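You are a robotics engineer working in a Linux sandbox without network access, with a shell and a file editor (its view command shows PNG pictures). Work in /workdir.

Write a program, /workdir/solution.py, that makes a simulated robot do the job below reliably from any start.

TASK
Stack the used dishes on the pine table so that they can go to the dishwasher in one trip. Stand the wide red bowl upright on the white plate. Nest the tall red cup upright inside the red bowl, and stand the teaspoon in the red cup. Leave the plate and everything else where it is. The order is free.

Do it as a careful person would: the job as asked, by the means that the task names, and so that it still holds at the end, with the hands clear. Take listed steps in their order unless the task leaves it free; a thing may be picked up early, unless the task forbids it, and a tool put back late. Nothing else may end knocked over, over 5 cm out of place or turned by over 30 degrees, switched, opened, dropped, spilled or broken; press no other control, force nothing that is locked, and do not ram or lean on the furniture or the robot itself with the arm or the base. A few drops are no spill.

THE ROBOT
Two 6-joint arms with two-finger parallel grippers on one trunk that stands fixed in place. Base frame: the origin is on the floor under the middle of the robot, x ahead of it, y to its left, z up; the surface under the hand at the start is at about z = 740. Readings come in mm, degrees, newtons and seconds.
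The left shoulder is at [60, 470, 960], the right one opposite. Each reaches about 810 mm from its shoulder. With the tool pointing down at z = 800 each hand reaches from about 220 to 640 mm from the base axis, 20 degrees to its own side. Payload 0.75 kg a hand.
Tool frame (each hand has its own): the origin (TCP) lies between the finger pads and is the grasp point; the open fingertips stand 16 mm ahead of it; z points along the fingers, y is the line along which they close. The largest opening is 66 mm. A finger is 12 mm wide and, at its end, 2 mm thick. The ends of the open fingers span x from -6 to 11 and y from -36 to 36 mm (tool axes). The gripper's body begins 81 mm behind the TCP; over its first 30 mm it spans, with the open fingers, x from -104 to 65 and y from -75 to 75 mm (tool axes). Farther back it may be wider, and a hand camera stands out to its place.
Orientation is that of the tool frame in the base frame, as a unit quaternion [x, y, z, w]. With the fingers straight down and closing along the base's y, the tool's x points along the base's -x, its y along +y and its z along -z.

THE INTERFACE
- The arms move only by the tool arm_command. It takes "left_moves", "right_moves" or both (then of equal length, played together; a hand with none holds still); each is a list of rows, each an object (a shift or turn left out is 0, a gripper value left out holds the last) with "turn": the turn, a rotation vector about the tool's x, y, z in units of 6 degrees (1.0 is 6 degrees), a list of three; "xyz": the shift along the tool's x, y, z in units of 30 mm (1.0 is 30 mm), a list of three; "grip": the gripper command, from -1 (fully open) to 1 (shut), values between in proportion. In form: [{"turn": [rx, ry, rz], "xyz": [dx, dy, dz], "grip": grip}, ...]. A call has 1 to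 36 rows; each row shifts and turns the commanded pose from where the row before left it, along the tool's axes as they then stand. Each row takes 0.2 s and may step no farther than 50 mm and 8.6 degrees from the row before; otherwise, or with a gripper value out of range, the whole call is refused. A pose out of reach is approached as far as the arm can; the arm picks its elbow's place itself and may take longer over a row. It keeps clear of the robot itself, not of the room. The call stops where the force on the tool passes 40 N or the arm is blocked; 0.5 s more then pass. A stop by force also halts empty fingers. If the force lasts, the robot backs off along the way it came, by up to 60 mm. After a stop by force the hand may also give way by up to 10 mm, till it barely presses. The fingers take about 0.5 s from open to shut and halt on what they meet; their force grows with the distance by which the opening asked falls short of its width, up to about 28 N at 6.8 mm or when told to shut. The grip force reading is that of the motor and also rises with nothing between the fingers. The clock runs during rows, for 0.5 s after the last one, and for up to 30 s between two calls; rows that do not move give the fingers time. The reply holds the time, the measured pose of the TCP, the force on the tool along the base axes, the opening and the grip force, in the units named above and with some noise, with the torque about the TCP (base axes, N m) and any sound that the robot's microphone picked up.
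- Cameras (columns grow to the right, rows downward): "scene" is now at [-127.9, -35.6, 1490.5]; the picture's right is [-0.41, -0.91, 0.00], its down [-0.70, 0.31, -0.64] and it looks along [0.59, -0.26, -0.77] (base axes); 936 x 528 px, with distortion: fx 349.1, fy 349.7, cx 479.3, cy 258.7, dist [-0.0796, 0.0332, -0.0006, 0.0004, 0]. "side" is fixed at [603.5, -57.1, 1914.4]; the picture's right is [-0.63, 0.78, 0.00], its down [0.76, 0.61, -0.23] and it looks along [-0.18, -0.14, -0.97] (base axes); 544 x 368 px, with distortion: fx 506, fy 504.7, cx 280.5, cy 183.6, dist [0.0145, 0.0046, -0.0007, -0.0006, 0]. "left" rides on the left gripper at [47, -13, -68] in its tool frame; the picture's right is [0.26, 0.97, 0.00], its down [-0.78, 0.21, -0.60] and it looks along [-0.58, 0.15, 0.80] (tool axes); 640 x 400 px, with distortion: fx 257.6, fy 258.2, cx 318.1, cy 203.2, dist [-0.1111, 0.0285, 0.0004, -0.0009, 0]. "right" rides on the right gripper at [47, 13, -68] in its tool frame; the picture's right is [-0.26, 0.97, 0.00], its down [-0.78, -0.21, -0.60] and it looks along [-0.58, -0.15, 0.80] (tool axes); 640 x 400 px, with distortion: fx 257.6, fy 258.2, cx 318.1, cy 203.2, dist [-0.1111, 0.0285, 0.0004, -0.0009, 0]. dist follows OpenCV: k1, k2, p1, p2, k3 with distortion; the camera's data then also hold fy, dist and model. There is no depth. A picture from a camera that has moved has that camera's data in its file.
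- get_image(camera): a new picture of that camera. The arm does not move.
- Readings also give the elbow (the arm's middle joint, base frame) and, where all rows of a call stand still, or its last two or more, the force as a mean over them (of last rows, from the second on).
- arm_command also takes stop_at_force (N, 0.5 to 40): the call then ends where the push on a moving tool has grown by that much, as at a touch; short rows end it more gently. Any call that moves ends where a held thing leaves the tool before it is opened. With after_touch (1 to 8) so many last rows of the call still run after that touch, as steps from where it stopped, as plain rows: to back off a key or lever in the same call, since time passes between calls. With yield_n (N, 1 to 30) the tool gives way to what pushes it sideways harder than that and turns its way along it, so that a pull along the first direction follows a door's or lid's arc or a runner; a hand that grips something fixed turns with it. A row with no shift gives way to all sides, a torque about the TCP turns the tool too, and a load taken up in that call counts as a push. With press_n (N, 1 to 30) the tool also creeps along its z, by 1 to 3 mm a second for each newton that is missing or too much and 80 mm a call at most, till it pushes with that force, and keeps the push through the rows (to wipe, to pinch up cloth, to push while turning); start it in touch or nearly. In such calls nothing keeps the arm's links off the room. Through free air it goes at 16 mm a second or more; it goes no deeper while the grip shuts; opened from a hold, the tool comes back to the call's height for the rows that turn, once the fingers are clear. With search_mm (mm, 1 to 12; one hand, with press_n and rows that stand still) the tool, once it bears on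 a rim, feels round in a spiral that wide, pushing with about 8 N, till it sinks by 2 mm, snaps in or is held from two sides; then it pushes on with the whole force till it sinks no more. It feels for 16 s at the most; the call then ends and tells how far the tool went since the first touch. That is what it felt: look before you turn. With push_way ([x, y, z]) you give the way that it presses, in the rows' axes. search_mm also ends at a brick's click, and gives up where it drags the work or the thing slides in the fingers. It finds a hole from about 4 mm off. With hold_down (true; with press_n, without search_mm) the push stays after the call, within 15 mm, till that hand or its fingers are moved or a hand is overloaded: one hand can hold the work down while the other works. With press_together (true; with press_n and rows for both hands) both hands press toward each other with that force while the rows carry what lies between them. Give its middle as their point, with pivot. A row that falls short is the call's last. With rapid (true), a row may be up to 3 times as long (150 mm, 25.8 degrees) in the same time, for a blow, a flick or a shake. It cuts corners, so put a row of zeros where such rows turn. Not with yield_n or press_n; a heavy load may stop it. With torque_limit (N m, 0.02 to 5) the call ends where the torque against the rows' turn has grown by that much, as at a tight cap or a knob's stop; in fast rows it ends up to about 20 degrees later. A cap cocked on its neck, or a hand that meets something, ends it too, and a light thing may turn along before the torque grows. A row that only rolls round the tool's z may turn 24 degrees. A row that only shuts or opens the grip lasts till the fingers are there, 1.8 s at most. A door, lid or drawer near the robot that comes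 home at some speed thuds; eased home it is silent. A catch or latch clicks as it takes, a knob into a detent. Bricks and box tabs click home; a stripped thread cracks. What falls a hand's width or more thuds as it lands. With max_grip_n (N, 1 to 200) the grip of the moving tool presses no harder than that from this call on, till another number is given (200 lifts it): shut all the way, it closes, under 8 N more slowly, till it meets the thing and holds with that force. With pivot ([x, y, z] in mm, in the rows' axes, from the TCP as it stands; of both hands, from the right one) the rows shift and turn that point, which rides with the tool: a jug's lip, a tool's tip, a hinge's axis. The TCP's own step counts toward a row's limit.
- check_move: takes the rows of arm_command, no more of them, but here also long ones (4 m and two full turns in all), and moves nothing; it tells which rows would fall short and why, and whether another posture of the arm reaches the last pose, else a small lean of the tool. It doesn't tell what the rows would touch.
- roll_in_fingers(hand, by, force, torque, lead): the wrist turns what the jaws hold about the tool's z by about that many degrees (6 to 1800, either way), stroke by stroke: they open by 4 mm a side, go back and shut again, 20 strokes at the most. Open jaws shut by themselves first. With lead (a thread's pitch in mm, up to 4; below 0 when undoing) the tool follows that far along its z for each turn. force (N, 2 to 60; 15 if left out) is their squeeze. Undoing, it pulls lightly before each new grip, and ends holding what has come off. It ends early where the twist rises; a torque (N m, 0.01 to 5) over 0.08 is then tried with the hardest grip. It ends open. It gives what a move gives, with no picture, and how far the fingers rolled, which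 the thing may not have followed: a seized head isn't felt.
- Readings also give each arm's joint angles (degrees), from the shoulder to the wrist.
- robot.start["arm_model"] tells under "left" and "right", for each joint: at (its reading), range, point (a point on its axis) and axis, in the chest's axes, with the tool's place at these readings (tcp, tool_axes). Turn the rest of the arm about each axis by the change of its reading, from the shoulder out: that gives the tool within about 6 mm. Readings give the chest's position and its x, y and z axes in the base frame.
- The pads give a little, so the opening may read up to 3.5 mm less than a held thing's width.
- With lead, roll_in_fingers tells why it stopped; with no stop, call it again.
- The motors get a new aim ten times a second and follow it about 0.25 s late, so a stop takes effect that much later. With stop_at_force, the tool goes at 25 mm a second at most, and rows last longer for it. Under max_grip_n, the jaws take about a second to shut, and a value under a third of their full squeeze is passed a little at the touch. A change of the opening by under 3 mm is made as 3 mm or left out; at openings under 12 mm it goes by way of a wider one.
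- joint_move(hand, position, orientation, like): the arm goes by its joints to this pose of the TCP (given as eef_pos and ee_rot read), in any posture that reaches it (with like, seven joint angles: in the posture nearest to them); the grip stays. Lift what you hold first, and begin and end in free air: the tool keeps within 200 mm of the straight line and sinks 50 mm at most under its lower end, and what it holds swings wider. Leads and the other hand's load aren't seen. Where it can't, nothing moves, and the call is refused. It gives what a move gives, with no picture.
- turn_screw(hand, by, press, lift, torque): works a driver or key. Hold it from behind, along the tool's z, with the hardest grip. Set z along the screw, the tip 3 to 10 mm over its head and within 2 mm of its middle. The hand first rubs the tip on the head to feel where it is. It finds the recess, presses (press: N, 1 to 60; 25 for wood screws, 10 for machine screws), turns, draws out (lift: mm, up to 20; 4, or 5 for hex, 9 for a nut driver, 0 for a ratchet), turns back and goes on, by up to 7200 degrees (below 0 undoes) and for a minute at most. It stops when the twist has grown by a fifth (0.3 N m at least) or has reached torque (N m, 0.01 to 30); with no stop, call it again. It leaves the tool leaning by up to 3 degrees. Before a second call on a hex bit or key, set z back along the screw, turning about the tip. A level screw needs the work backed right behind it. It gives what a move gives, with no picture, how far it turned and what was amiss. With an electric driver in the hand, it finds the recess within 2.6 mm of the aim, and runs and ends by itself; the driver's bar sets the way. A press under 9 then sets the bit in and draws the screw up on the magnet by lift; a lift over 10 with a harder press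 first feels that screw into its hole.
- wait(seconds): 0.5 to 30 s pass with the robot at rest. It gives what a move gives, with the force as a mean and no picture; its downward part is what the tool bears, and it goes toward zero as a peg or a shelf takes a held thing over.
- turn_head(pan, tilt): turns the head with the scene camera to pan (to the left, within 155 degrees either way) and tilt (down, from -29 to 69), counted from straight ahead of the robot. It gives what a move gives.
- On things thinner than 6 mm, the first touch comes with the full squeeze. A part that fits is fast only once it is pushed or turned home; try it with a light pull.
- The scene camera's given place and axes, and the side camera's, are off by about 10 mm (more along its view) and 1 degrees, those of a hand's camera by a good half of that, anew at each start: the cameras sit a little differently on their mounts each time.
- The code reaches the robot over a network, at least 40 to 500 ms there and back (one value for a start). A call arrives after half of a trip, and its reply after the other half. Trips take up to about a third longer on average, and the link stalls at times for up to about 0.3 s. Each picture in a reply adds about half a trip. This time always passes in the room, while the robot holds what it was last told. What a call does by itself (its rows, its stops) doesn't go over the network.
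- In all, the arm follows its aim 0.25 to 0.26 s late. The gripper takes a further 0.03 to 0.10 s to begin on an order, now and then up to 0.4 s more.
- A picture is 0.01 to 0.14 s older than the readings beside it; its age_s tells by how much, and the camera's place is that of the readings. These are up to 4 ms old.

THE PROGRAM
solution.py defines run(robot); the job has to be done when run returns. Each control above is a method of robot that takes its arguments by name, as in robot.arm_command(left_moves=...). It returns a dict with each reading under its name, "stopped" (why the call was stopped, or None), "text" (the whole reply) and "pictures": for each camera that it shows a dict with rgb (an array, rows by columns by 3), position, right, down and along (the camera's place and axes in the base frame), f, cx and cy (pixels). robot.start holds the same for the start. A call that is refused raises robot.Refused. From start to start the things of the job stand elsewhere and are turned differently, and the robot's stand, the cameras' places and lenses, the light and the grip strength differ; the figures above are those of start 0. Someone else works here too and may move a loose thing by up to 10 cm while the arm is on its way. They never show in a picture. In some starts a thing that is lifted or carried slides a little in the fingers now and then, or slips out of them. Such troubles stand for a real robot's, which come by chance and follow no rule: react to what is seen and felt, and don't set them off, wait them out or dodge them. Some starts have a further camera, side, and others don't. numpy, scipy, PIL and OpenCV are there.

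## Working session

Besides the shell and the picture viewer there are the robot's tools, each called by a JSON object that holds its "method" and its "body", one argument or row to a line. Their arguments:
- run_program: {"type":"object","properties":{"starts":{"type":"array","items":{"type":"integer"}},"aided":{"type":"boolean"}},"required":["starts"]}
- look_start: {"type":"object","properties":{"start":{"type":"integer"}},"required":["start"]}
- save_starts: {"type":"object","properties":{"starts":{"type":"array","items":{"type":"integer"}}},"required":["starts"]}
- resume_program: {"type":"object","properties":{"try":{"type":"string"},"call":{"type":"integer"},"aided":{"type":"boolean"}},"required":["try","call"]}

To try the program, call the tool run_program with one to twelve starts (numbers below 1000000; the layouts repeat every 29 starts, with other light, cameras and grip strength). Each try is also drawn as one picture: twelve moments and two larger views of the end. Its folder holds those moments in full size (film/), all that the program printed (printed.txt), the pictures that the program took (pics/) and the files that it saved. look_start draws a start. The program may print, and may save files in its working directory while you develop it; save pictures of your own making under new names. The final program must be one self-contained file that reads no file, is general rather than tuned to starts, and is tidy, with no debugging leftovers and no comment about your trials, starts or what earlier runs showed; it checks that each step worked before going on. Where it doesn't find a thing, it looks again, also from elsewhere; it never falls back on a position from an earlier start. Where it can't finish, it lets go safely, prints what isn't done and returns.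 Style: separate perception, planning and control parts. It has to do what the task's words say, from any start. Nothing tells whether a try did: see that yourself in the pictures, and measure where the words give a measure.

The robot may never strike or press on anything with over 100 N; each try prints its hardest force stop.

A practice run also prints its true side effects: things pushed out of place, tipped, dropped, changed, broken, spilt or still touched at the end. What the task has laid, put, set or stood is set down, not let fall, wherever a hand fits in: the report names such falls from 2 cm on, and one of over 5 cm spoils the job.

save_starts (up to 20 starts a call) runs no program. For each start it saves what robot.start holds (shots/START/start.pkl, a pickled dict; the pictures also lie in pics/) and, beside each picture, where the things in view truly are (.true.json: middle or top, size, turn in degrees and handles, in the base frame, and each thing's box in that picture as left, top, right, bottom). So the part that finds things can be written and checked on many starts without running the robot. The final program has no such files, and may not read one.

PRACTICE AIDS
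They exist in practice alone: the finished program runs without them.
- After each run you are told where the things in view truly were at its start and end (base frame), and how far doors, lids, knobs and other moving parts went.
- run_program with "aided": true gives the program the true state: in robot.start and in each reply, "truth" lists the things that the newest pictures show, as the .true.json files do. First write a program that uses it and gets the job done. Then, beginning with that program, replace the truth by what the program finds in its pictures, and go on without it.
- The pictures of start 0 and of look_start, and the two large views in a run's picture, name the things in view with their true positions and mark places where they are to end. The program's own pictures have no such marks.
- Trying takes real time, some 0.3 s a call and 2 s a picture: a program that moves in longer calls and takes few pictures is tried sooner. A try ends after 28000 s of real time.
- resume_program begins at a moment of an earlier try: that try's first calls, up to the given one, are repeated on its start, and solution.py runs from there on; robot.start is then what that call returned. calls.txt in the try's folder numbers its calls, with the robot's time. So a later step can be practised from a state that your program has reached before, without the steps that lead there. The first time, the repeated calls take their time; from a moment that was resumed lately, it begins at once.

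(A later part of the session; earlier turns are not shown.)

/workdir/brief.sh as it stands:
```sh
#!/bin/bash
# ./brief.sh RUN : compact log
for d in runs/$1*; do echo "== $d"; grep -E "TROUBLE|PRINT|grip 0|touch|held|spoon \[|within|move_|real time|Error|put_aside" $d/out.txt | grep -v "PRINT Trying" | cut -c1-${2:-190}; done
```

{"method": "run_program", "body": {
  "starts": [9,14,15,17,18,19,21,22,24,25,26,27],
  "aided": true
}}

```text
start 9: the program ran to its end; ended at 397 s after 293 calls; force stops 1, the hardest at 40 N; side effects: none; picture: runs/015_start9/film.png
truly, at the start (base frame, mm): red bowl middle [572.0, -128.0, 785.0], turned 157.0 degrees; side plate middle [323.0, -171.0, 750.0], turned -37.0 degrees; red cup middle [341.0, -381.0, 813.0], turned -107.0 degrees; teaspoon middle [310.0, 73.0, 747.0], turned -143.0 degrees
truly, at the end (base frame, mm): red bowl middle [322.0, -171.0, 791.0], turned -147.0 degrees; side plate middle [323.0, -171.0, 750.0], turned -37.0 degrees; red cup middle [322.0, -171.0, 839.0], turned -101.0 degrees; teaspoon middle [326.0, -186.0, 839.0], turned 115.0 degrees
Trying again: the right hand holds nothing
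Trying again: the bowl has moved
Trying again: the bowl has moved
Trying again: the bowl has moved
Trying again: the bowl has moved
Trying again: the right arm stopped: stopped in row 6 (right hand): the force on the tool passed its limit at 40 N (the readings are from after the stop); the commanded pose is now the measured one
Done: the bowl is on the plate, the cup in the bowl and the spoon in the cup.

start 14: the program ran to its end; ended at 243 s after 168 calls; force stops 0; side effects: none; picture: runs/015_start14/film.png
truly, at the start (base frame, mm): red bowl middle [651.0, 154.0, 785.0], turned 88.0 degrees; side plate middle [321.0, 52.0, 750.0], turned 170.0 degrees; red cup middle [577.0, -198.0, 813.0], turned 86.0 degrees; teaspoon middle [391.0, 343.0, 747.0], turned -81.0 degrees
truly, at the end (base frame, mm): red bowl middle [330.0, 55.0, 791.0], turned 87.0 degrees; side plate middle [321.0, 52.0, 750.0], turned 170.0 degrees; red cup middle [330.0, 54.0, 839.0], turned 108.0 degrees; teaspoon middle [321.0, 37.0, 839.0], turned 86.0 degrees
Trying again: the bowl has moved
Done: the bowl is on the plate, the cup in the bowl and the spoon in the cup.

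start 15: the program ran to its end; ended at 339 s after 235 calls; force stops 0; side effects: none; picture: runs/015_start15/film.png
truly, at the start (base frame, mm): red bowl middle [620.0, -105.0, 785.0], turned 158.0 degrees; side plate middle [335.0, -316.0, 750.0], turned -176.0 degrees; red cup middle [652.0, -294.0, 813.0], turned 133.0 degrees; teaspoon middle [477.0, 43.0, 747.0], turned 148.0 degrees
truly, at the end (base frame, mm): red bowl middle [340.0, -318.0, 791.0], turned -128.0 degrees; side plate middle [335.0, -316.0, 750.0], turned -176.0 degrees; red cup middle [340.0, -318.0, 839.0], turned 74.0 degrees; teaspoon middle [347.0, -332.0, 839.0], turned 112.0 degrees
Trying again: the cup is not in sight
Done: the bowl is on the plate, the cup in the bowl and the spoon in the cup.

start 17: the program ran to its end; ended at 193 s after 147 calls; force stops 0; side effects: none; picture: runs/015_start17/film.png
truly, at the start (base frame, mm): red bowl middle [548.0, 65.0, 785.0], turned -91.0 degrees; side plate middle [324.0, -196.0, 750.0], turned -99.0 degrees; red cup middle [611.0, -190.0, 813.0], turned 166.0 degrees; teaspoon middle [312.0, 53.0, 747.0], turned -135.0 degrees
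truly, at the end (base frame, mm): red bowl middle [325.0, -201.0, 791.0], turned -90.0 degrees; side plate middle [324.0, -196.0, 750.0], turned -99.0 degrees; red cup middle [324.0, -202.0, 840.0], turned 128.0 degrees; teaspoon middle [316.0, -200.0, 836.0], turned -51.0 degrees
Trying again: the left hand cannot set the spoon down there
Trying again: the left hand cannot set the spoon down there
Trying again: the left hand cannot set the spoon down there
Trying again: the left hand cannot set the spoon down there
Trying again: the left hand cannot set the spoon down there
Trying again: the left hand cannot set the spoon down there
Trying again: the left hand cannot set the spoon down there
Trying again: the left hand cannot set the spoon down there
Trying again: the left hand cannot set the spoon down there
Trying again: the left hand cannot set the spoon down there
Trying again: the left hand cannot set the spoon down there
Trying again: the left hand cannot set the spoon down there
Trying again: the left hand cannot set the spoon down there
Trying again: the left hand cannot set the spoon down there
Could not withdraw: the left hand cannot set the spoon down there
Not done: standing the spoon in the cup.

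start 18: the program ran to its end; ended at 203 s after 153 calls; force stops 0; side effects: none; picture: runs/015_start18/film.png
truly, at the start (base frame, mm): red bowl middle [580.0, -147.0, 785.0], turned 132.0 degrees; side plate middle [321.0, -305.0, 750.0], turned 94.0 degrees; red cup middle [501.0, -423.0, 813.0], turned -155.0 degrees; teaspoon middle [363.0, 46.0, 747.0], turned 42.0 degrees
truly, at the end (base frame, mm): red bowl middle [321.0, -305.0, 791.0], turned 72.0 degrees; side plate middle [321.0, -305.0, 750.0], turned 94.0 degrees; red cup middle [320.0, -304.0, 840.0], turned -154.0 degrees; teaspoon middle [328.0, -317.0, 839.0], turned 104.0 degrees
Done: the bowl is on the plate, the cup in the bowl and the spoon in the cup.

start 19: the program ran to its end; ended at 266 s after 189 calls; force stops 0; side effects: none; picture: runs/015_start19/film.png
truly, at the start (base frame, mm): red bowl middle [582.0, 22.0, 785.0], turned -4.0 degrees; side plate middle [326.0, -108.0, 750.0], turned -103.0 degrees; red cup middle [509.0, -256.0, 813.0], turned 84.0 degrees; teaspoon middle [305.0, 106.0, 747.0], turned 33.0 degrees
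truly, at the end (base frame, mm): red bowl middle [330.0, -112.0, 791.0], turned -5.0 degrees; side plate middle [326.0, -108.0, 750.0], turned -103.0 degrees; red cup middle [330.0, -110.0, 840.0], turned 85.0 degrees; teaspoon middle [328.0, -128.0, 840.0], turned 93.0 degrees
Done: the bowl is on the plate, the cup in the bowl and the spoon in the cup.

start 21: the program ran to its end; ended at 223 s after 174 calls; force stops 0; side effects: none; picture: runs/015_start21/film.png
truly, at the start (base frame, mm): red bowl middle [511.0, 194.0, 785.0], turned 97.0 degrees; side plate middle [308.0, -82.0, 750.0], turned 92.0 degrees; red cup middle [530.0, -212.0, 813.0], turned -180.0 degrees; teaspoon middle [372.0, 199.0, 747.0], turned 109.0 degrees
truly, at the end (base frame, mm): red bowl middle [311.0, -84.0, 791.0], turned 105.0 degrees; side plate middle [308.0, -82.0, 750.0], turned 92.0 degrees; red cup middle [311.0, -82.0, 839.0], turned 176.0 degrees; teaspoon middle [302.0, -99.0, 840.0], turned 98.0 degrees
Trying again: the bowl has moved
Done: the bowl is on the plate, the cup in the bowl and the spoon in the cup.

start 22: the program ran to its end; ended at 183 s after 151 calls; force stops 0; side effects: none; picture: runs/015_start22/film.png
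truly, at the start (base frame, mm): red bowl middle [618.0, -104.0, 785.0], turned -46.0 degrees; side plate middle [333.0, -64.0, 750.0], turned -99.0 degrees; red cup middle [611.0, -294.0, 813.0], turned -34.0 degrees; teaspoon middle [337.0, 155.0, 747.0], turned 123.0 degrees
truly, at the end (base frame, mm): red bowl middle [335.0, -61.0, 791.0], turned 43.0 degrees; side plate middle [333.0, -64.0, 750.0], turned -99.0 degrees; red cup middle [335.0, -62.0, 839.0], turned -44.0 degrees; teaspoon middle [337.0, 155.0, 747.0], turned 123.0 degrees
Trying again: no hand can take the spoon
Trying again: no hand can take the spoon
Trying again: no hand can take the spoon
Trying again: no hand can take the spoon
Trying again: no hand can take the spoon
Trying again: no hand can take the spoon
Trying again: no hand can take the spoon
Trying again: no hand can take the spoon
Trying again: no hand can take the spoon
Trying again: no hand can take the spoon
Trying again: no hand can take the spoon
Trying again: no hand can take the spoon
Trying again: no hand can take the spoon
Trying again: no hand can take the spoon
Not done: standing the spoon in the cup.

start 24: the program ran to its end; ended at 240 s after 167 calls; force stops 0; side effects: none; picture: runs/015_start24/film.png
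truly, at the start (base frame, mm): red bowl middle [573.0, -15.0, 785.0], turned -145.0 degrees; side plate middle [330.0, -209.0, 750.0], turned 14.0 degrees; red cup middle [531.0, -254.0, 813.0], turned -170.0 degrees; teaspoon middle [349.0, 47.0, 747.0], turned -88.0 degrees
truly, at the end (base frame, mm): red bowl middle [328.0, -209.0, 791.0], turned -101.0 degrees; side plate middle [330.0, -209.0, 750.0], turned 14.0 degrees; red cup middle [327.0, -208.0, 840.0], turned -168.0 degrees; teaspoon middle [339.0, -221.0, 840.0], turned 156.0 degrees
Trying again: the spoon is not where it was
Done: the bowl is on the plate, the cup in the bowl and the spoon in the cup.

start 25: the program ran to its end; ended at 252 s after 177 calls; force stops 0; side effects: none; picture: runs/015_start25/film.png
truly, at the start (base frame, mm): red bowl middle [539.0, 102.0, 785.0], turned -172.0 degrees; side plate middle [312.0, -131.0, 750.0], turned -91.0 degrees; red cup middle [491.0, -141.0, 813.0], turned -30.0 degrees; teaspoon middle [322.0, 79.0, 747.0], turned 89.0 degrees
truly, at the end (base frame, mm): red bowl middle [313.0, -134.0, 791.0], turned -174.0 degrees; side plate middle [312.0, -131.0, 750.0], turned -91.0 degrees; red cup middle [313.0, -132.0, 839.0], turned -26.0 degrees; teaspoon middle [316.0, -149.0, 840.0], turned 104.0 degrees
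Done: the bowl is on the plate, the cup in the bowl and the spoon in the cup.

start 26: the program ran to its end; ended at 246 s after 174 calls; force stops 0; side effects: none; picture: runs/015_start26/film.png
truly, at the start (base frame, mm): red bowl middle [694.0, -168.0, 785.0], turned -7.0 degrees; side plate middle [429.0, -20.0, 750.0], turned -145.0 degrees; red cup middle [558.0, -289.0, 813.0], turned -6.0 degrees; teaspoon middle [670.0, 214.0, 747.0], turned 95.0 degrees
truly, at the end (base frame, mm): red bowl middle [432.0, -15.0, 791.0], turned -2.0 degrees; side plate middle [429.0, -20.0, 750.0], turned -145.0 degrees; red cup middle [432.0, -19.0, 839.0], turned -8.0 degrees; teaspoon middle [436.0, -29.0, 837.0], turned 72.0 degrees
Done: the bowl is on the plate, the cup in the bowl and the spoon in the cup.

start 27: the program ran to its end; ended at 189 s after 158 calls; force stops 0; side effects: none; picture: runs/015_start27/film.png
truly, at the start (base frame, mm): red bowl middle [593.0, -115.0, 785.0], turned -1.0 degrees; side plate middle [309.0, -184.0, 750.0], turned -90.0 degrees; red cup middle [442.0, -392.0, 813.0], turned 66.0 degrees; teaspoon middle [353.0, 57.0, 747.0], turned 59.0 degrees
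truly, at the end (base frame, mm): red bowl middle [309.0, -184.0, 791.0], turned -77.0 degrees; side plate middle [309.0, -184.0, 750.0], turned -90.0 degrees; red cup middle [310.0, -185.0, 839.0], turned 76.0 degrees; teaspoon middle [322.0, -195.0, 839.0], turned 145.0 degrees
Done: the bowl is on the plate, the cup in the bowl and the spoon in the cup.
```

```bash
cd /workdir; ./brief.sh 015 170 | uniq -f2 | head -230
```

```text
== runs/015_start14
[  31.7] move_dish bowl
[  41.3] TROUBLE the bowl has moved
[  50.1] move_dish bowl
[  69.7]    left grip 0 -> 1.9 32.5 [690.9 218.  816.9] F [-31.9, 11.7, 0.9]
[  92.8]    touch [277.9  76.5 826. ] [0.8, -2.3, 8.3] tips 810.1
[ 106.4] move_dish cup
[ 127.7]    right grip 0 -> 3.4 32.6 [ 547.6 -188.3  875. ] F [-10.8, -5.2, 0.4]
[ 153.0]    touch [296.9  50.6 907.9] [8.9, 17.4, 3.3] tips 890.2
[ 156.9]    touch [298.1  52.1 899.1] [6.7, 13.2, 11.0] tips 881.2
[ 171.8]    spoon ['s53', 'l54', 'r55'] 1.19 [397.  343.9 747. ] yaw -80 z 742 err[6.  0.9 0. ] T(-81.0, 0, [740.0, 754.0])
[ 171.8] move_spoon
[ 179.4]    spoon ['l56'] 0.75 [395.  341.4 747. ] yaw -82 z 742 err[ 4.  -1.6  0. ] T(-81.0, 0, [740.0, 754.0])
[ 183.2]    spoon ['l57'] 0.62 [396.  339.9 747. ] yaw -80 z 742 err[ 5.  -3.1  0. ] T(-81.0, 0, [740.0, 754.0])
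[ 188.9]    touch [383.8 397.2 759.4] [-6.8, 2.0, 13.1] tips 741.2
[ 191.2]    left grip 0 -> 8.1 33.2 [383.  397.2 759.3] F [1.8, -0.3, 0.0]
[ 203.4]    held ['s58', 'r60'] 0.45 [ 329.7   50.7 1008.6] yaw -135 z 938 err[3.7 1.7 2.6] T(121.0, 89, [936.0, 1076.0]) change [0. 2. 0.] hold [18.4 -1.5  0.3]
[ 243.3]    within ['l65'] 0.51 off axis 10
[ 243.3] PRINT Done: the bowl is on the plate, the cup in the bowl and the spoon in the cup.
[ 243.3] real time 599 pictures 66
== runs/015_start15
[  33.4] move_dish bowl
[  55.3]    right grip 0 -> 3.3 33.3 [ 577.  -137.2  816.5] F [-15.1, -8.1, 2.4]
[  78.9]    touch [ 357.2 -369.7  826.8] [2.5, 0.4, 5.4] tips 810.6
[  93.1] move_dish cup
[ 113.5]    right grip 0 -> 6.6 33.2 [ 645.8 -328.8  874.1] F [-4.6, -1.4, 2.1]
[ 138.4]    touch [ 312.6 -325.3  913.7] [0.3, 1.6, 5.8] tips 899.2
[ 142.6]    touch [ 312.5 -325.2  906.4] [0.6, 0.3, 6.2] tips 891.9
[ 142.6] TROUBLE the cup is not in sight
[ 142.6] put_aside
[ 163.7]    touch [ 381.2 -167.5  876.3] [4.4, 6.3, 12.1] tips 861.6
[ 174.3] move_dish cup
[ 192.6]    right grip 0 -> 3.0 33.3 [ 430.6 -188.4  877.1] F [0.8, 0.0, 7.4]
[ 213.7]    touch [ 362.  -348.1  915.4] [2.9, 0.8, 5.9] tips 899.3
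[ 218.2]    touch [ 362.3 -348.1  907.1] [1.0, 1.3, 5.8] tips 891.1
[ 232.0]    spoon ['s79', 'l80', 'r81'] 1.11 [484.6  38.5 747. ] yaw 148 z 742 err[ 7.6 -4.5  0. ] T(148.0, 0, [740.0, 754.0])
[ 232.0] move_spoon
[ 240.6]    spoon ['l82'] 0.53 [481.6  42.  747. ] yaw 148 z 742 err[ 4.6 -1.   0. ] T(148.0, 0, [740.0, 754.0])
[ 245.8]    spoon ['l83'] 0.62 [478.1  44.  747. ] yaw 148 z 742 err[1.1 1.  0. ] T(148.0, 0, [740.0, 754.0])
[ 250.8]    touch [474.5  47.7 758.6] [-1.9, 1.9, 9.0] tips 740.3
[ 253.3]    left grip 0 -> 5.0 32.8 [473.4  47.2 758.4] F [6.2, -7.1, 1.4]
[ 263.6]    touch [326.7 -37.8 760.2] [-4.4, 8.8, 8.3] tips 741.9
[ 273.3]    spoon ['s84', 'l85', 'r86'] 1.21 [333.8 -47.8 747. ] yaw 119 z 742 err[ 4.8 -6.8  0. ] T(119.0, 0, [740.0, 754.0])
[ 273.3] move_spoon
[ 282.6]    spoon ['r87'] 0.51 [331.8 -41.8 747. ] yaw 119 z 742 err[ 2.8 -0.8  0. ] T(119.0, 0, [740.0, 754.0])
[ 286.8]    spoon ['r88'] 0.44 [329.8 -39.8 747. ] yaw 118 z 742 err[0.8 1.2 0. ] T(119.0, 0, [740.0, 754.0])
[ 292.8]    touch [356.8 -91.8 759.2] [-7.2, -9.1, 12.3] tips 741.1
[ 295.2]    right grip 0 -> 7.9 33.3 [358.1 -92.1 759.9] F [5.6, 2.4, 1.4]
[ 304.6]    held ['s89', 'l90'] 0.43 [ 345.9 -330.5 1019.5] yaw -69 z 950 err[ 2.9 -3.5  0.5] T(-78.0, 93, [949.0, 1090.0]) change [0.1 7.  1. ] hold [20.  -0.6 -0.9]
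[ 339.2]    within ['r96'] 0.52 off axis 8
[ 339.2] PRINT Done: the bowl is on the plate, the cup in the bowl and the spoon in the cup.
[ 339.2] real time 851 pictures 97
== runs/015_start17
[  27.8] move_dish bowl
[  42.2]    left grip 0 -> 1.9 32.8 [533.  126.5 818.4] F [-16.5, 9.4, 0.9]
[  62.7]    touch [ 308.9 -135.6  836.7] [2.8, -7.3, 5.3] tips 821.0
[  74.9] move_dish cup
[  91.5]    right grip 0 -> 6.7 32.9 [ 613.9 -216.   873.9] F [-1.2, 0.6, 3.7]
[ 112.1]    touch [ 307.3 -219.   914.6] [0.1, 1.9, 6.2] tips 898.7
[ 115.5]    touch [ 307.1 -218.9  905.4] [-0.1, -0.1, 5.2] tips 889.5
[ 129.1]    spoon ['s51', 'l52', 'r53'] 1.06 [313.1  61.2 747. ] yaw -133 z 742 err[1.1 8.2 0. ] T(-135.0, 0, [740.0, 754.0])
[ 129.1] move_spoon
[ 135.8]    spoon ['l54'] 0.55 [309.6  58.2 747. ] yaw -134 z 742 err[-2.4  5.2  0. ] T(-135.0, 0, [740.0, 754.0])
[ 139.1]    spoon ['l55'] 0.61 [307.6  56.2 747. ] yaw -134 z 742 err[-4.4  3.2  0. ] T(-135.0, 0, [740.0, 754.0])
[ 143.3]    touch [347.   95.8 760.2] [-11.6, 12.6, 10.8] tips 741.8
[ 145.2]    left grip 0 -> 7.9 32.3 [346.5  95.2 760.7] F [4.9, -3.3, -0.3]
[ 161.3]    held ['s56', 'r58'] 0.57 [ 339.8 -221.6 1027.8] yaw -60 z 966 err[  6.8 -10.6   6.8] T(-47.0, 101, [951.0, 1091.0]) change [-86.8  18.   25.7] hold [18.8  1.1
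[ 161.3] TROUBLE the left hand cannot set the spoon down there
[ 161.3] put_aside
[ 165.0] TROUBLE the left hand cannot set the spoon down there
[ 165.0] put_aside
[ 165.0] TROUBLE the left hand cannot set the spoon down there
[ 165.0] put_aside
[ 165.0] TROUBLE the left hand cannot set the spoon down there
[ 165.0] put_aside
[ 165.0] TROUBLE the left hand cannot set the spoon down there
[ 165.0] put_aside
[ 165.0] TROUBLE the left hand cannot set the spoon down there
[ 165.0] put_aside
[ 165.0] TROUBLE the left hand cannot set the spoon down there
[ 165.0] put_aside
[ 165.0] TROUBLE the left hand cannot set the spoon down there
[ 165.0] put_aside
[ 165.0] TROUBLE the left hand cannot set the spoon down there
[ 165.0] put_aside
[ 165.0] TROUBLE the left hand cannot set the spoon down there
[ 165.0] put_aside
[ 165.0] TROUBLE the left hand cannot set the spoon down there
[ 165.0] put_aside
[ 165.0] TROUBLE the left hand cannot set the spoon down there
[ 165.0] put_aside
[ 165.0] TROUBLE the left hand cannot set the spoon down there
[ 165.0] put_aside
[ 165.0] TROUBLE the left hand cannot set the spoon down there
[ 165.0] put_aside
[ 165.0] TROUBLE the left hand cannot set the spoon down there
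[ 165.0] PRINT Could not withdraw: the left hand cannot set the spoon down there
[ 167.7]    touch [ 320.7 -189.3 1046.6] [4.0, -15.2, 4.6] tips 1038.0
[ 169.9]    touch [ 320.  -189.1 1023.3] [4.2, -12.6, 4.1] tips 1014.7
[ 172.1]    touch [ 318.  -188.9 1004.5] [2.1, -8.7, 3.6] tips 996.0
[ 174.3]    touch [ 317.2 -188.6  987.7] [0.5, -3.6, 6.0] tips 979.4
[ 176.5]    touch [ 315.3 -189.2  965.3] [-0.3, -2.5, 5.3] tips 957.0
[ 178.7]    touch [ 314.5 -188.9  940.4] [0.5, -3.0, 5.0] tips 932.1
[ 180.8]    touch [ 314.  -190.1  922.8] [0.4, -5.3, 6.3] tips 914.6
[ 183.0]    touch [ 314.  -190.3  922.9] [-1.0, -2.0, 7.9] tips 914.8
[ 192.5] PRINT Not done: standing the spoon in the cup.
[ 192.5] real time 487 pictures 59
== runs/015_start18
[  32.4] move_dish bowl
[  55.6]    right grip 0 -> 3.1 33.6 [ 524.3 -152.7  817. ] F [-2.0, -1.7, -0.5]
[  73.0]    touch [ 293.3 -257.8  824.1] [0.1, 2.9, 4.4] tips 808.1
[  87.3] move_dish cup
[ 104.2]    right grip 0 -> 2.4 32.9 [ 475.9 -404.9  874.4] F [-13.6, -2.3, -0.3]
[ 122.1]    touch [ 295.9 -283.   912. ] [2.0, 1.1, 6.2] tips 896.0
[ 125.6]    touch [ 296.  -282.9  903.7] [2.4, 0.7, 6.9] tips 887.7
[ 138.9]    spoon ['s48', 'l49', 'r50'] 1.31 [364.7  41.3 747. ] yaw 40 z 742 err[ 1.7 -4.7  0. ] T(42.0, 0, [740.0, 754.0])
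[ 138.9] move_spoon
[ 149.5]    spoon ['r51'] 0.68 [367.7  40.3 747. ] yaw 41 z 742 err[ 4.7 -5.7  0. ] T(42.0, 0, [740.0, 754.0])
[ 153.0]    spoon ['r52'] 0.50 [368.2  41.3 747. ] yaw 42 z 742 err[ 5.2 -4.7  0. ] T(42.0, 0, [740.0, 754.0])
[ 157.4]    touch [323.4   2.2 758.7] [-3.4, -7.4, 6.9] tips 740.9
[ 159.4]    right grip 0 -> 8.0 32.6 [324.2   1.7 758.6] F [-0.2, 4.1, -1.2]
[ 170.5]    held ['s53', 'l54'] 0.51 [ 323.9 -316.7 1014.2] yaw -79 z 944 err[-2.1 -5.7 -0.8] T(-80.0, 93, [945.0, 1086.0]) change [0.1 5.  1.5] hold [17.  -0.   1.8]
[ 202.5]    within ['r60'] 0.60 off axis 4
[ 202.5] PRINT Done: the bowl is on the plate, the cup in the bowl and the spoon in the cup.
[ 202.5] real time 490 pictures 61
== runs/015_start19
[  29.9] move_dish bowl
[  46.2]    left grip 0 -> 2.0 32.1 [544.   60.1 819.1] F [-17.5, 15.3, 1.0]
[  69.9]    touch [289.9 -71.1 824.3] [0.5, -0.7, 8.9] tips 808.4
[  84.8] move_dish cup
[ 102.7]    right grip 0 -> 3.2 32.0 [ 539.8 -273.5  873.2] F [6.1, 3.3, 5.5]
[ 126.3]    touch [ 361.5 -130.3  905.3] [3.7, 3.4, 5.7] tips 889.2
[ 130.1]    touch [ 361.8 -130.   900.2] [-0.8, -1.2, 6.9] tips 884.1
[ 143.0]    spoon ['s48', 'l49', 'r50'] 1.28 [306.7 107.4 747. ] yaw 32 z 742 err[1.7 1.4 0. ] T(33.0, 0, [740.0, 754.0])
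[ 143.0] move_spoon
[ 151.9]    spoon ['l51'] 0.66 [307.2 108.4 747. ] yaw 33 z 742 err[2.2 2.4 0. ] T(33.0, 0, [740.0, 754.0])
[ 155.7]    spoon ['l52'] 0.64 [308.2 109.4 747. ] yaw 33 z 742 err[3.2 3.4 0. ] T(33.0, 0, [740.0, 754.0])
[ 160.4]    touch [312.4 111.3 758. ] [-2.3, 0.0, 10.1] tips 741.9
[ 162.6]    left grip 0 -> 4.9 31.7 [312.2 112.1 758. ] F [1.3, -3.1, 0.7]
[ 171.4]    touch [414.9 203.6 757.8] [-1.3, 0.7, 11.6] tips 741.8
[ 182.3]    spoon ['s53', 'l54', 'r55'] 1.25 [411.2 199.8 747. ] yaw 38 z 742 err[3.2 2.8 0. ] T(39.0, 0, [740.0, 754.0])
[ 182.3] move_spoon
[ 191.2]    spoon ['l56'] 0.64 [411.2 199.8 747. ] yaw 40 z 742 err[3.2 2.8 0. ] T(39.0, 0, [740.0, 754.0])
[ 195.0]    spoon ['l57'] 0.49 [412.7 200.8 747. ] yaw 39 z 742 err[4.7 3.8 0. ] T(39.0, 0, [740.0, 754.0])
[ 199.7]    touch [367.1 162.  759.7] [-7.8, 10.2, 11.6] tips 741.6
[ 201.9]    left grip 0 -> 8.1 32.0 [367.1 162.4 759.8] F [-4.1, 6.1, 2.5]
[ 211.2]    held ['s58', 'r60'] 0.51 [ 332.7 -118.1  994.9] yaw -132 z 925 err[4.7 3.9 0.9] T(180.0, 90, [923.0, 1064.0]) change [0.  3.5 0. ] hold [19.1  0.  -0.4]
[ 216.7]    held ['s61', 'r63'] 0.55 [ 333.  -115.6 1018.4] yaw -96 z 948 err[5.  2.4 1.4] T(-115.0, 92, [947.0, 1087.0]) change [ 0.  -0.5  0. ] hold [19.5  0.5  1.9]
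[ 255.0]    within ['r68'] 0.36 off axis 7
[ 266.1]    within ['l70'] 0.53 off axis 12
[ 266.1] PRINT Done: the bowl is on the plate, the cup in the bowl and the spoon in the cup.
[ 266.1] real time 665 pictures 71
== runs/015_start21
[  28.5] move_dish bowl
[  40.4] TROUBLE the bowl has moved
[  47.5] move_dish bowl
[  61.3]    left grip 0 -> 2.3 29.9 [442.1 238.7 818.6] F [-6.8, 1.8, 3.3]
[  77.5]    touch [307.2 -33.5 823.6] [2.3, -1.9, 11.1] tips 807.8
[  89.1] move_dish cup
[ 104.0]    right grip 0 -> 2.3 29.8 [ 533.9 -253.   875.3] F [-18.5, -8.5, -0.2]
[ 121.1]    touch [ 314.  -121.4  911.5] [0.7, 2.9, 6.3] tips 895.4
[ 124.2]    touch [ 314.2 -121.6  901.5] [2.9, 4.0, 11.9] tips 885.5
[ 136.5]    spoon ['s55', 'l56', 'r57'] 1.04 [374.8 194.3 747. ] yaw 108 z 742 err[ 2.8 -4.7  0. ] T(109.0, 0, [740.0, 754.0])
[ 136.5] move_spoon
[ 146.2]    spoon ['l58'] 0.45 [375.8 195.3 747. ] yaw 108 z 742 err[ 3.8 -3.7  0. ] T(109.0, 0, [740.0, 754.0])
[ 149.4]    spoon ['l59'] 0.41 [375.8 197.8 747. ] yaw 108 z 742 err[ 3.8 -1.2  0. ] T(109.0, 0, [740.0, 754.0])
[ 154.1]    touch [395.1 143.9 759.5] [-4.3, 3.0, 10.9] tips 741.0
[ 156.1]    left grip 0 -> 8.0 30.3 [394.4 144.  758.9] F [-2.3, 2.0, 5.0]
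[ 177.2]    held ['s60', 'r62'] 0.55 [ 311.3  -91.9 1019.2] yaw 30 z 949 err[ 3.3 -2.9  1.2] T(-142.0, 92, [948.0, 1088.0]) change [-179.8    3.1   -7.1] hold [19.2 -0.1 
[ 211.9]    within ['r67'] 0.34 off axis 9
[ 222.6]    within ['l69'] 0.49 off axis 8
[ 222.6] PRINT Done: the bowl is on the plate, the cup in the bowl and the spoon in the cup.
[ 222.6] real time 596 pictures 70
== runs/015_start22
[  29.5] move_dish bowl
[  47.3]    right grip 0 -> 2.2 32.4 [ 564.  -121.6  818.6] F [-5.0, -3.0, 3.5]
[  64.6]    touch [ 346.  -118.8  825.5] [4.0, 2.2, 8.4] tips 809.6
[  75.5] move_dish cup
[  90.4]    right grip 0 -> 3.6 33.2 [ 614.2 -330.6  875.7] F [-3.1, -0.5, 3.5]
[ 109.3]    touch [334.7 -96.9 913.6] [1.8, 3.2, 6.6] tips 896.1
[ 112.3]    touch [335.4 -96.  909.2] [2.3, 3.2, 7.7] tips 891.6
[ 115.4]    touch [335.1 -96.4 904.3] [1.3, 2.0, 6.5] tips 886.7
[ 127.0]    spoon ['s51', 'l52', 'r53'] 0.76 [ 880.5 -374.1  747. ] yaw -92 z 742 err[ 543.5 -529.1    0. ] T(123.0, 0, [740.0, 754.0])
[ 127.0] move_spoon
[ 127.0] TROUBLE no hand can take the spoon
[ 127.0]    spoon ['s54', 'l55', 'r56'] 0.77 [ 881.  -374.6  747. ] yaw -93 z 742 err[ 544.  -529.6    0. ] T(123.0, 0, [740.0, 754.0])
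[ 127.0] move_spoon
[ 127.0] TROUBLE no hand can take the spoon
[ 127.0]    spoon ['s57', 'l58', 'r59'] 0.78 [ 879.5 -376.6  747. ] yaw -93 z 742 err[ 542.5 -531.6    0. ] T(123.0, 0, [740.0, 754.0])
[ 127.0] move_spoon
[ 127.0] TROUBLE no hand can take the spoon
[ 127.0]    spoon ['s60', 'l61', 'r62'] 0.67 [ 173.5 -285.1  747. ] yaw -91 z 742 err[-163.5 -440.1    0. ] T(123.0, 0, [740.0, 754.0])
[ 127.0] move_spoon
[ 127.0] TROUBLE no hand can take the spoon
[ 127.0]    spoon ['s63', 'l64', 'r65'] 0.77 [ 176.  -240.3  747. ] yaw -94 z 742 err[-161.  -395.3    0. ] T(123.0, 0, [740.0, 754.0])
[ 127.0] move_spoon
[ 127.0] TROUBLE no hand can take the spoon
[ 127.0]    spoon ['s66', 'l67', 'r68'] 0.67 [ 173.5 -263.   747. ] yaw 87 z 742 err[-163.5 -418.     0. ] T(123.0, 0, [740.0, 754.0])
[ 127.0] move_spoon
[ 127.0] TROUBLE no hand can take the spoon
[ 127.0]    spoon ['s69', 'l70', 'r71'] 0.74 [ 173.  -295.1  747. ] yaw -90 z 742 err[-164.  -450.1    0. ] T(123.0, 0, [740.0, 754.0])
[ 127.0] move_spoon
[ 127.0] TROUBLE no hand can take the spoon
[ 127.0]    spoon ['s72', 'l73', 'r74'] 0.71 [ 173.  -294.6  747. ] yaw -90 z 742 err[-164.  -449.6    0. ] T(123.0, 0, [740.0, 754.0])
[ 127.0] move_spoon
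[ 127.0] TROUBLE no hand can take the spoon
[ 127.0]    spoon ['s75', 'l76', 'r77'] 0.71 [ 173.5 -295.1  747. ] yaw -90 z 742 err[-163.5 -450.1    0. ] T(123.0, 0, [740.0, 754.0])
[ 127.0] move_spoon
[ 127.0] TROUBLE no hand can take the spoon
[ 127.0]    spoon ['s78', 'l79', 'r80'] 0.74 [ 173.  -295.1  747. ] yaw -90 z 742 err[-164.  -450.1    0. ] T(123.0, 0, [740.0, 754.0])
[ 127.0] move_spoon
[ 127.0] TROUBLE no hand can take the spoon
[ 127.0]    spoon ['s81', 'l82', 'r83'] 0.74 [ 173.5 -295.6  747. ] yaw -90 z 742 err[-163.5 -450.6    0. ] T(123.0, 0, [740.0, 754.0])
[ 127.0] move_spoon
[ 127.0] TROUBLE no hand can take the spoon
[ 127.0]    spoon ['s84', 'l85', 'r86'] 0.75 [ 173.5 -294.1  747. ] yaw -90 z 742 err[-163.5 -449.1    0. ] T(123.0, 0, [740.0, 754.0])
[ 127.0] move_spoon
[ 127.0] TROUBLE no hand can take the spoon
[ 127.0]    spoon ['s87', 'l88', 'r89'] 0.76 [ 173.5 -294.1  747. ] yaw -90 z 742 err[-163.5 -449.1    0. ] T(123.0, 0, [740.0, 754.0])
[ 127.0] move_spoon
[ 127.0] TROUBLE no hand can take the spoon
[ 127.0]    spoon ['s90', 'l91', 'r92'] 0.75 [ 173.5 -294.1  747. ] yaw -90 z 742 err[-163.5 -449.1    0. ] T(123.0, 0, [740.0, 754.0])
[ 127.0] move_spoon
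[ 127.0] TROUBLE no hand can take the spoon
[ 127.0] PRINT Not done: standing the spoon in the cup.
[ 127.0] real time 519 pictures 93
== runs/015_start24
[  31.8] move_dish bowl
[  49.8]    right grip 0 -> 2.0 33.0 [532.7 -58.  817.5] F [-12.6, -11.3, 2.6]
[  70.5]    touch [ 326.6 -264.4  827.3] [0.6, 0.1, 6.4] tips 811.3
```

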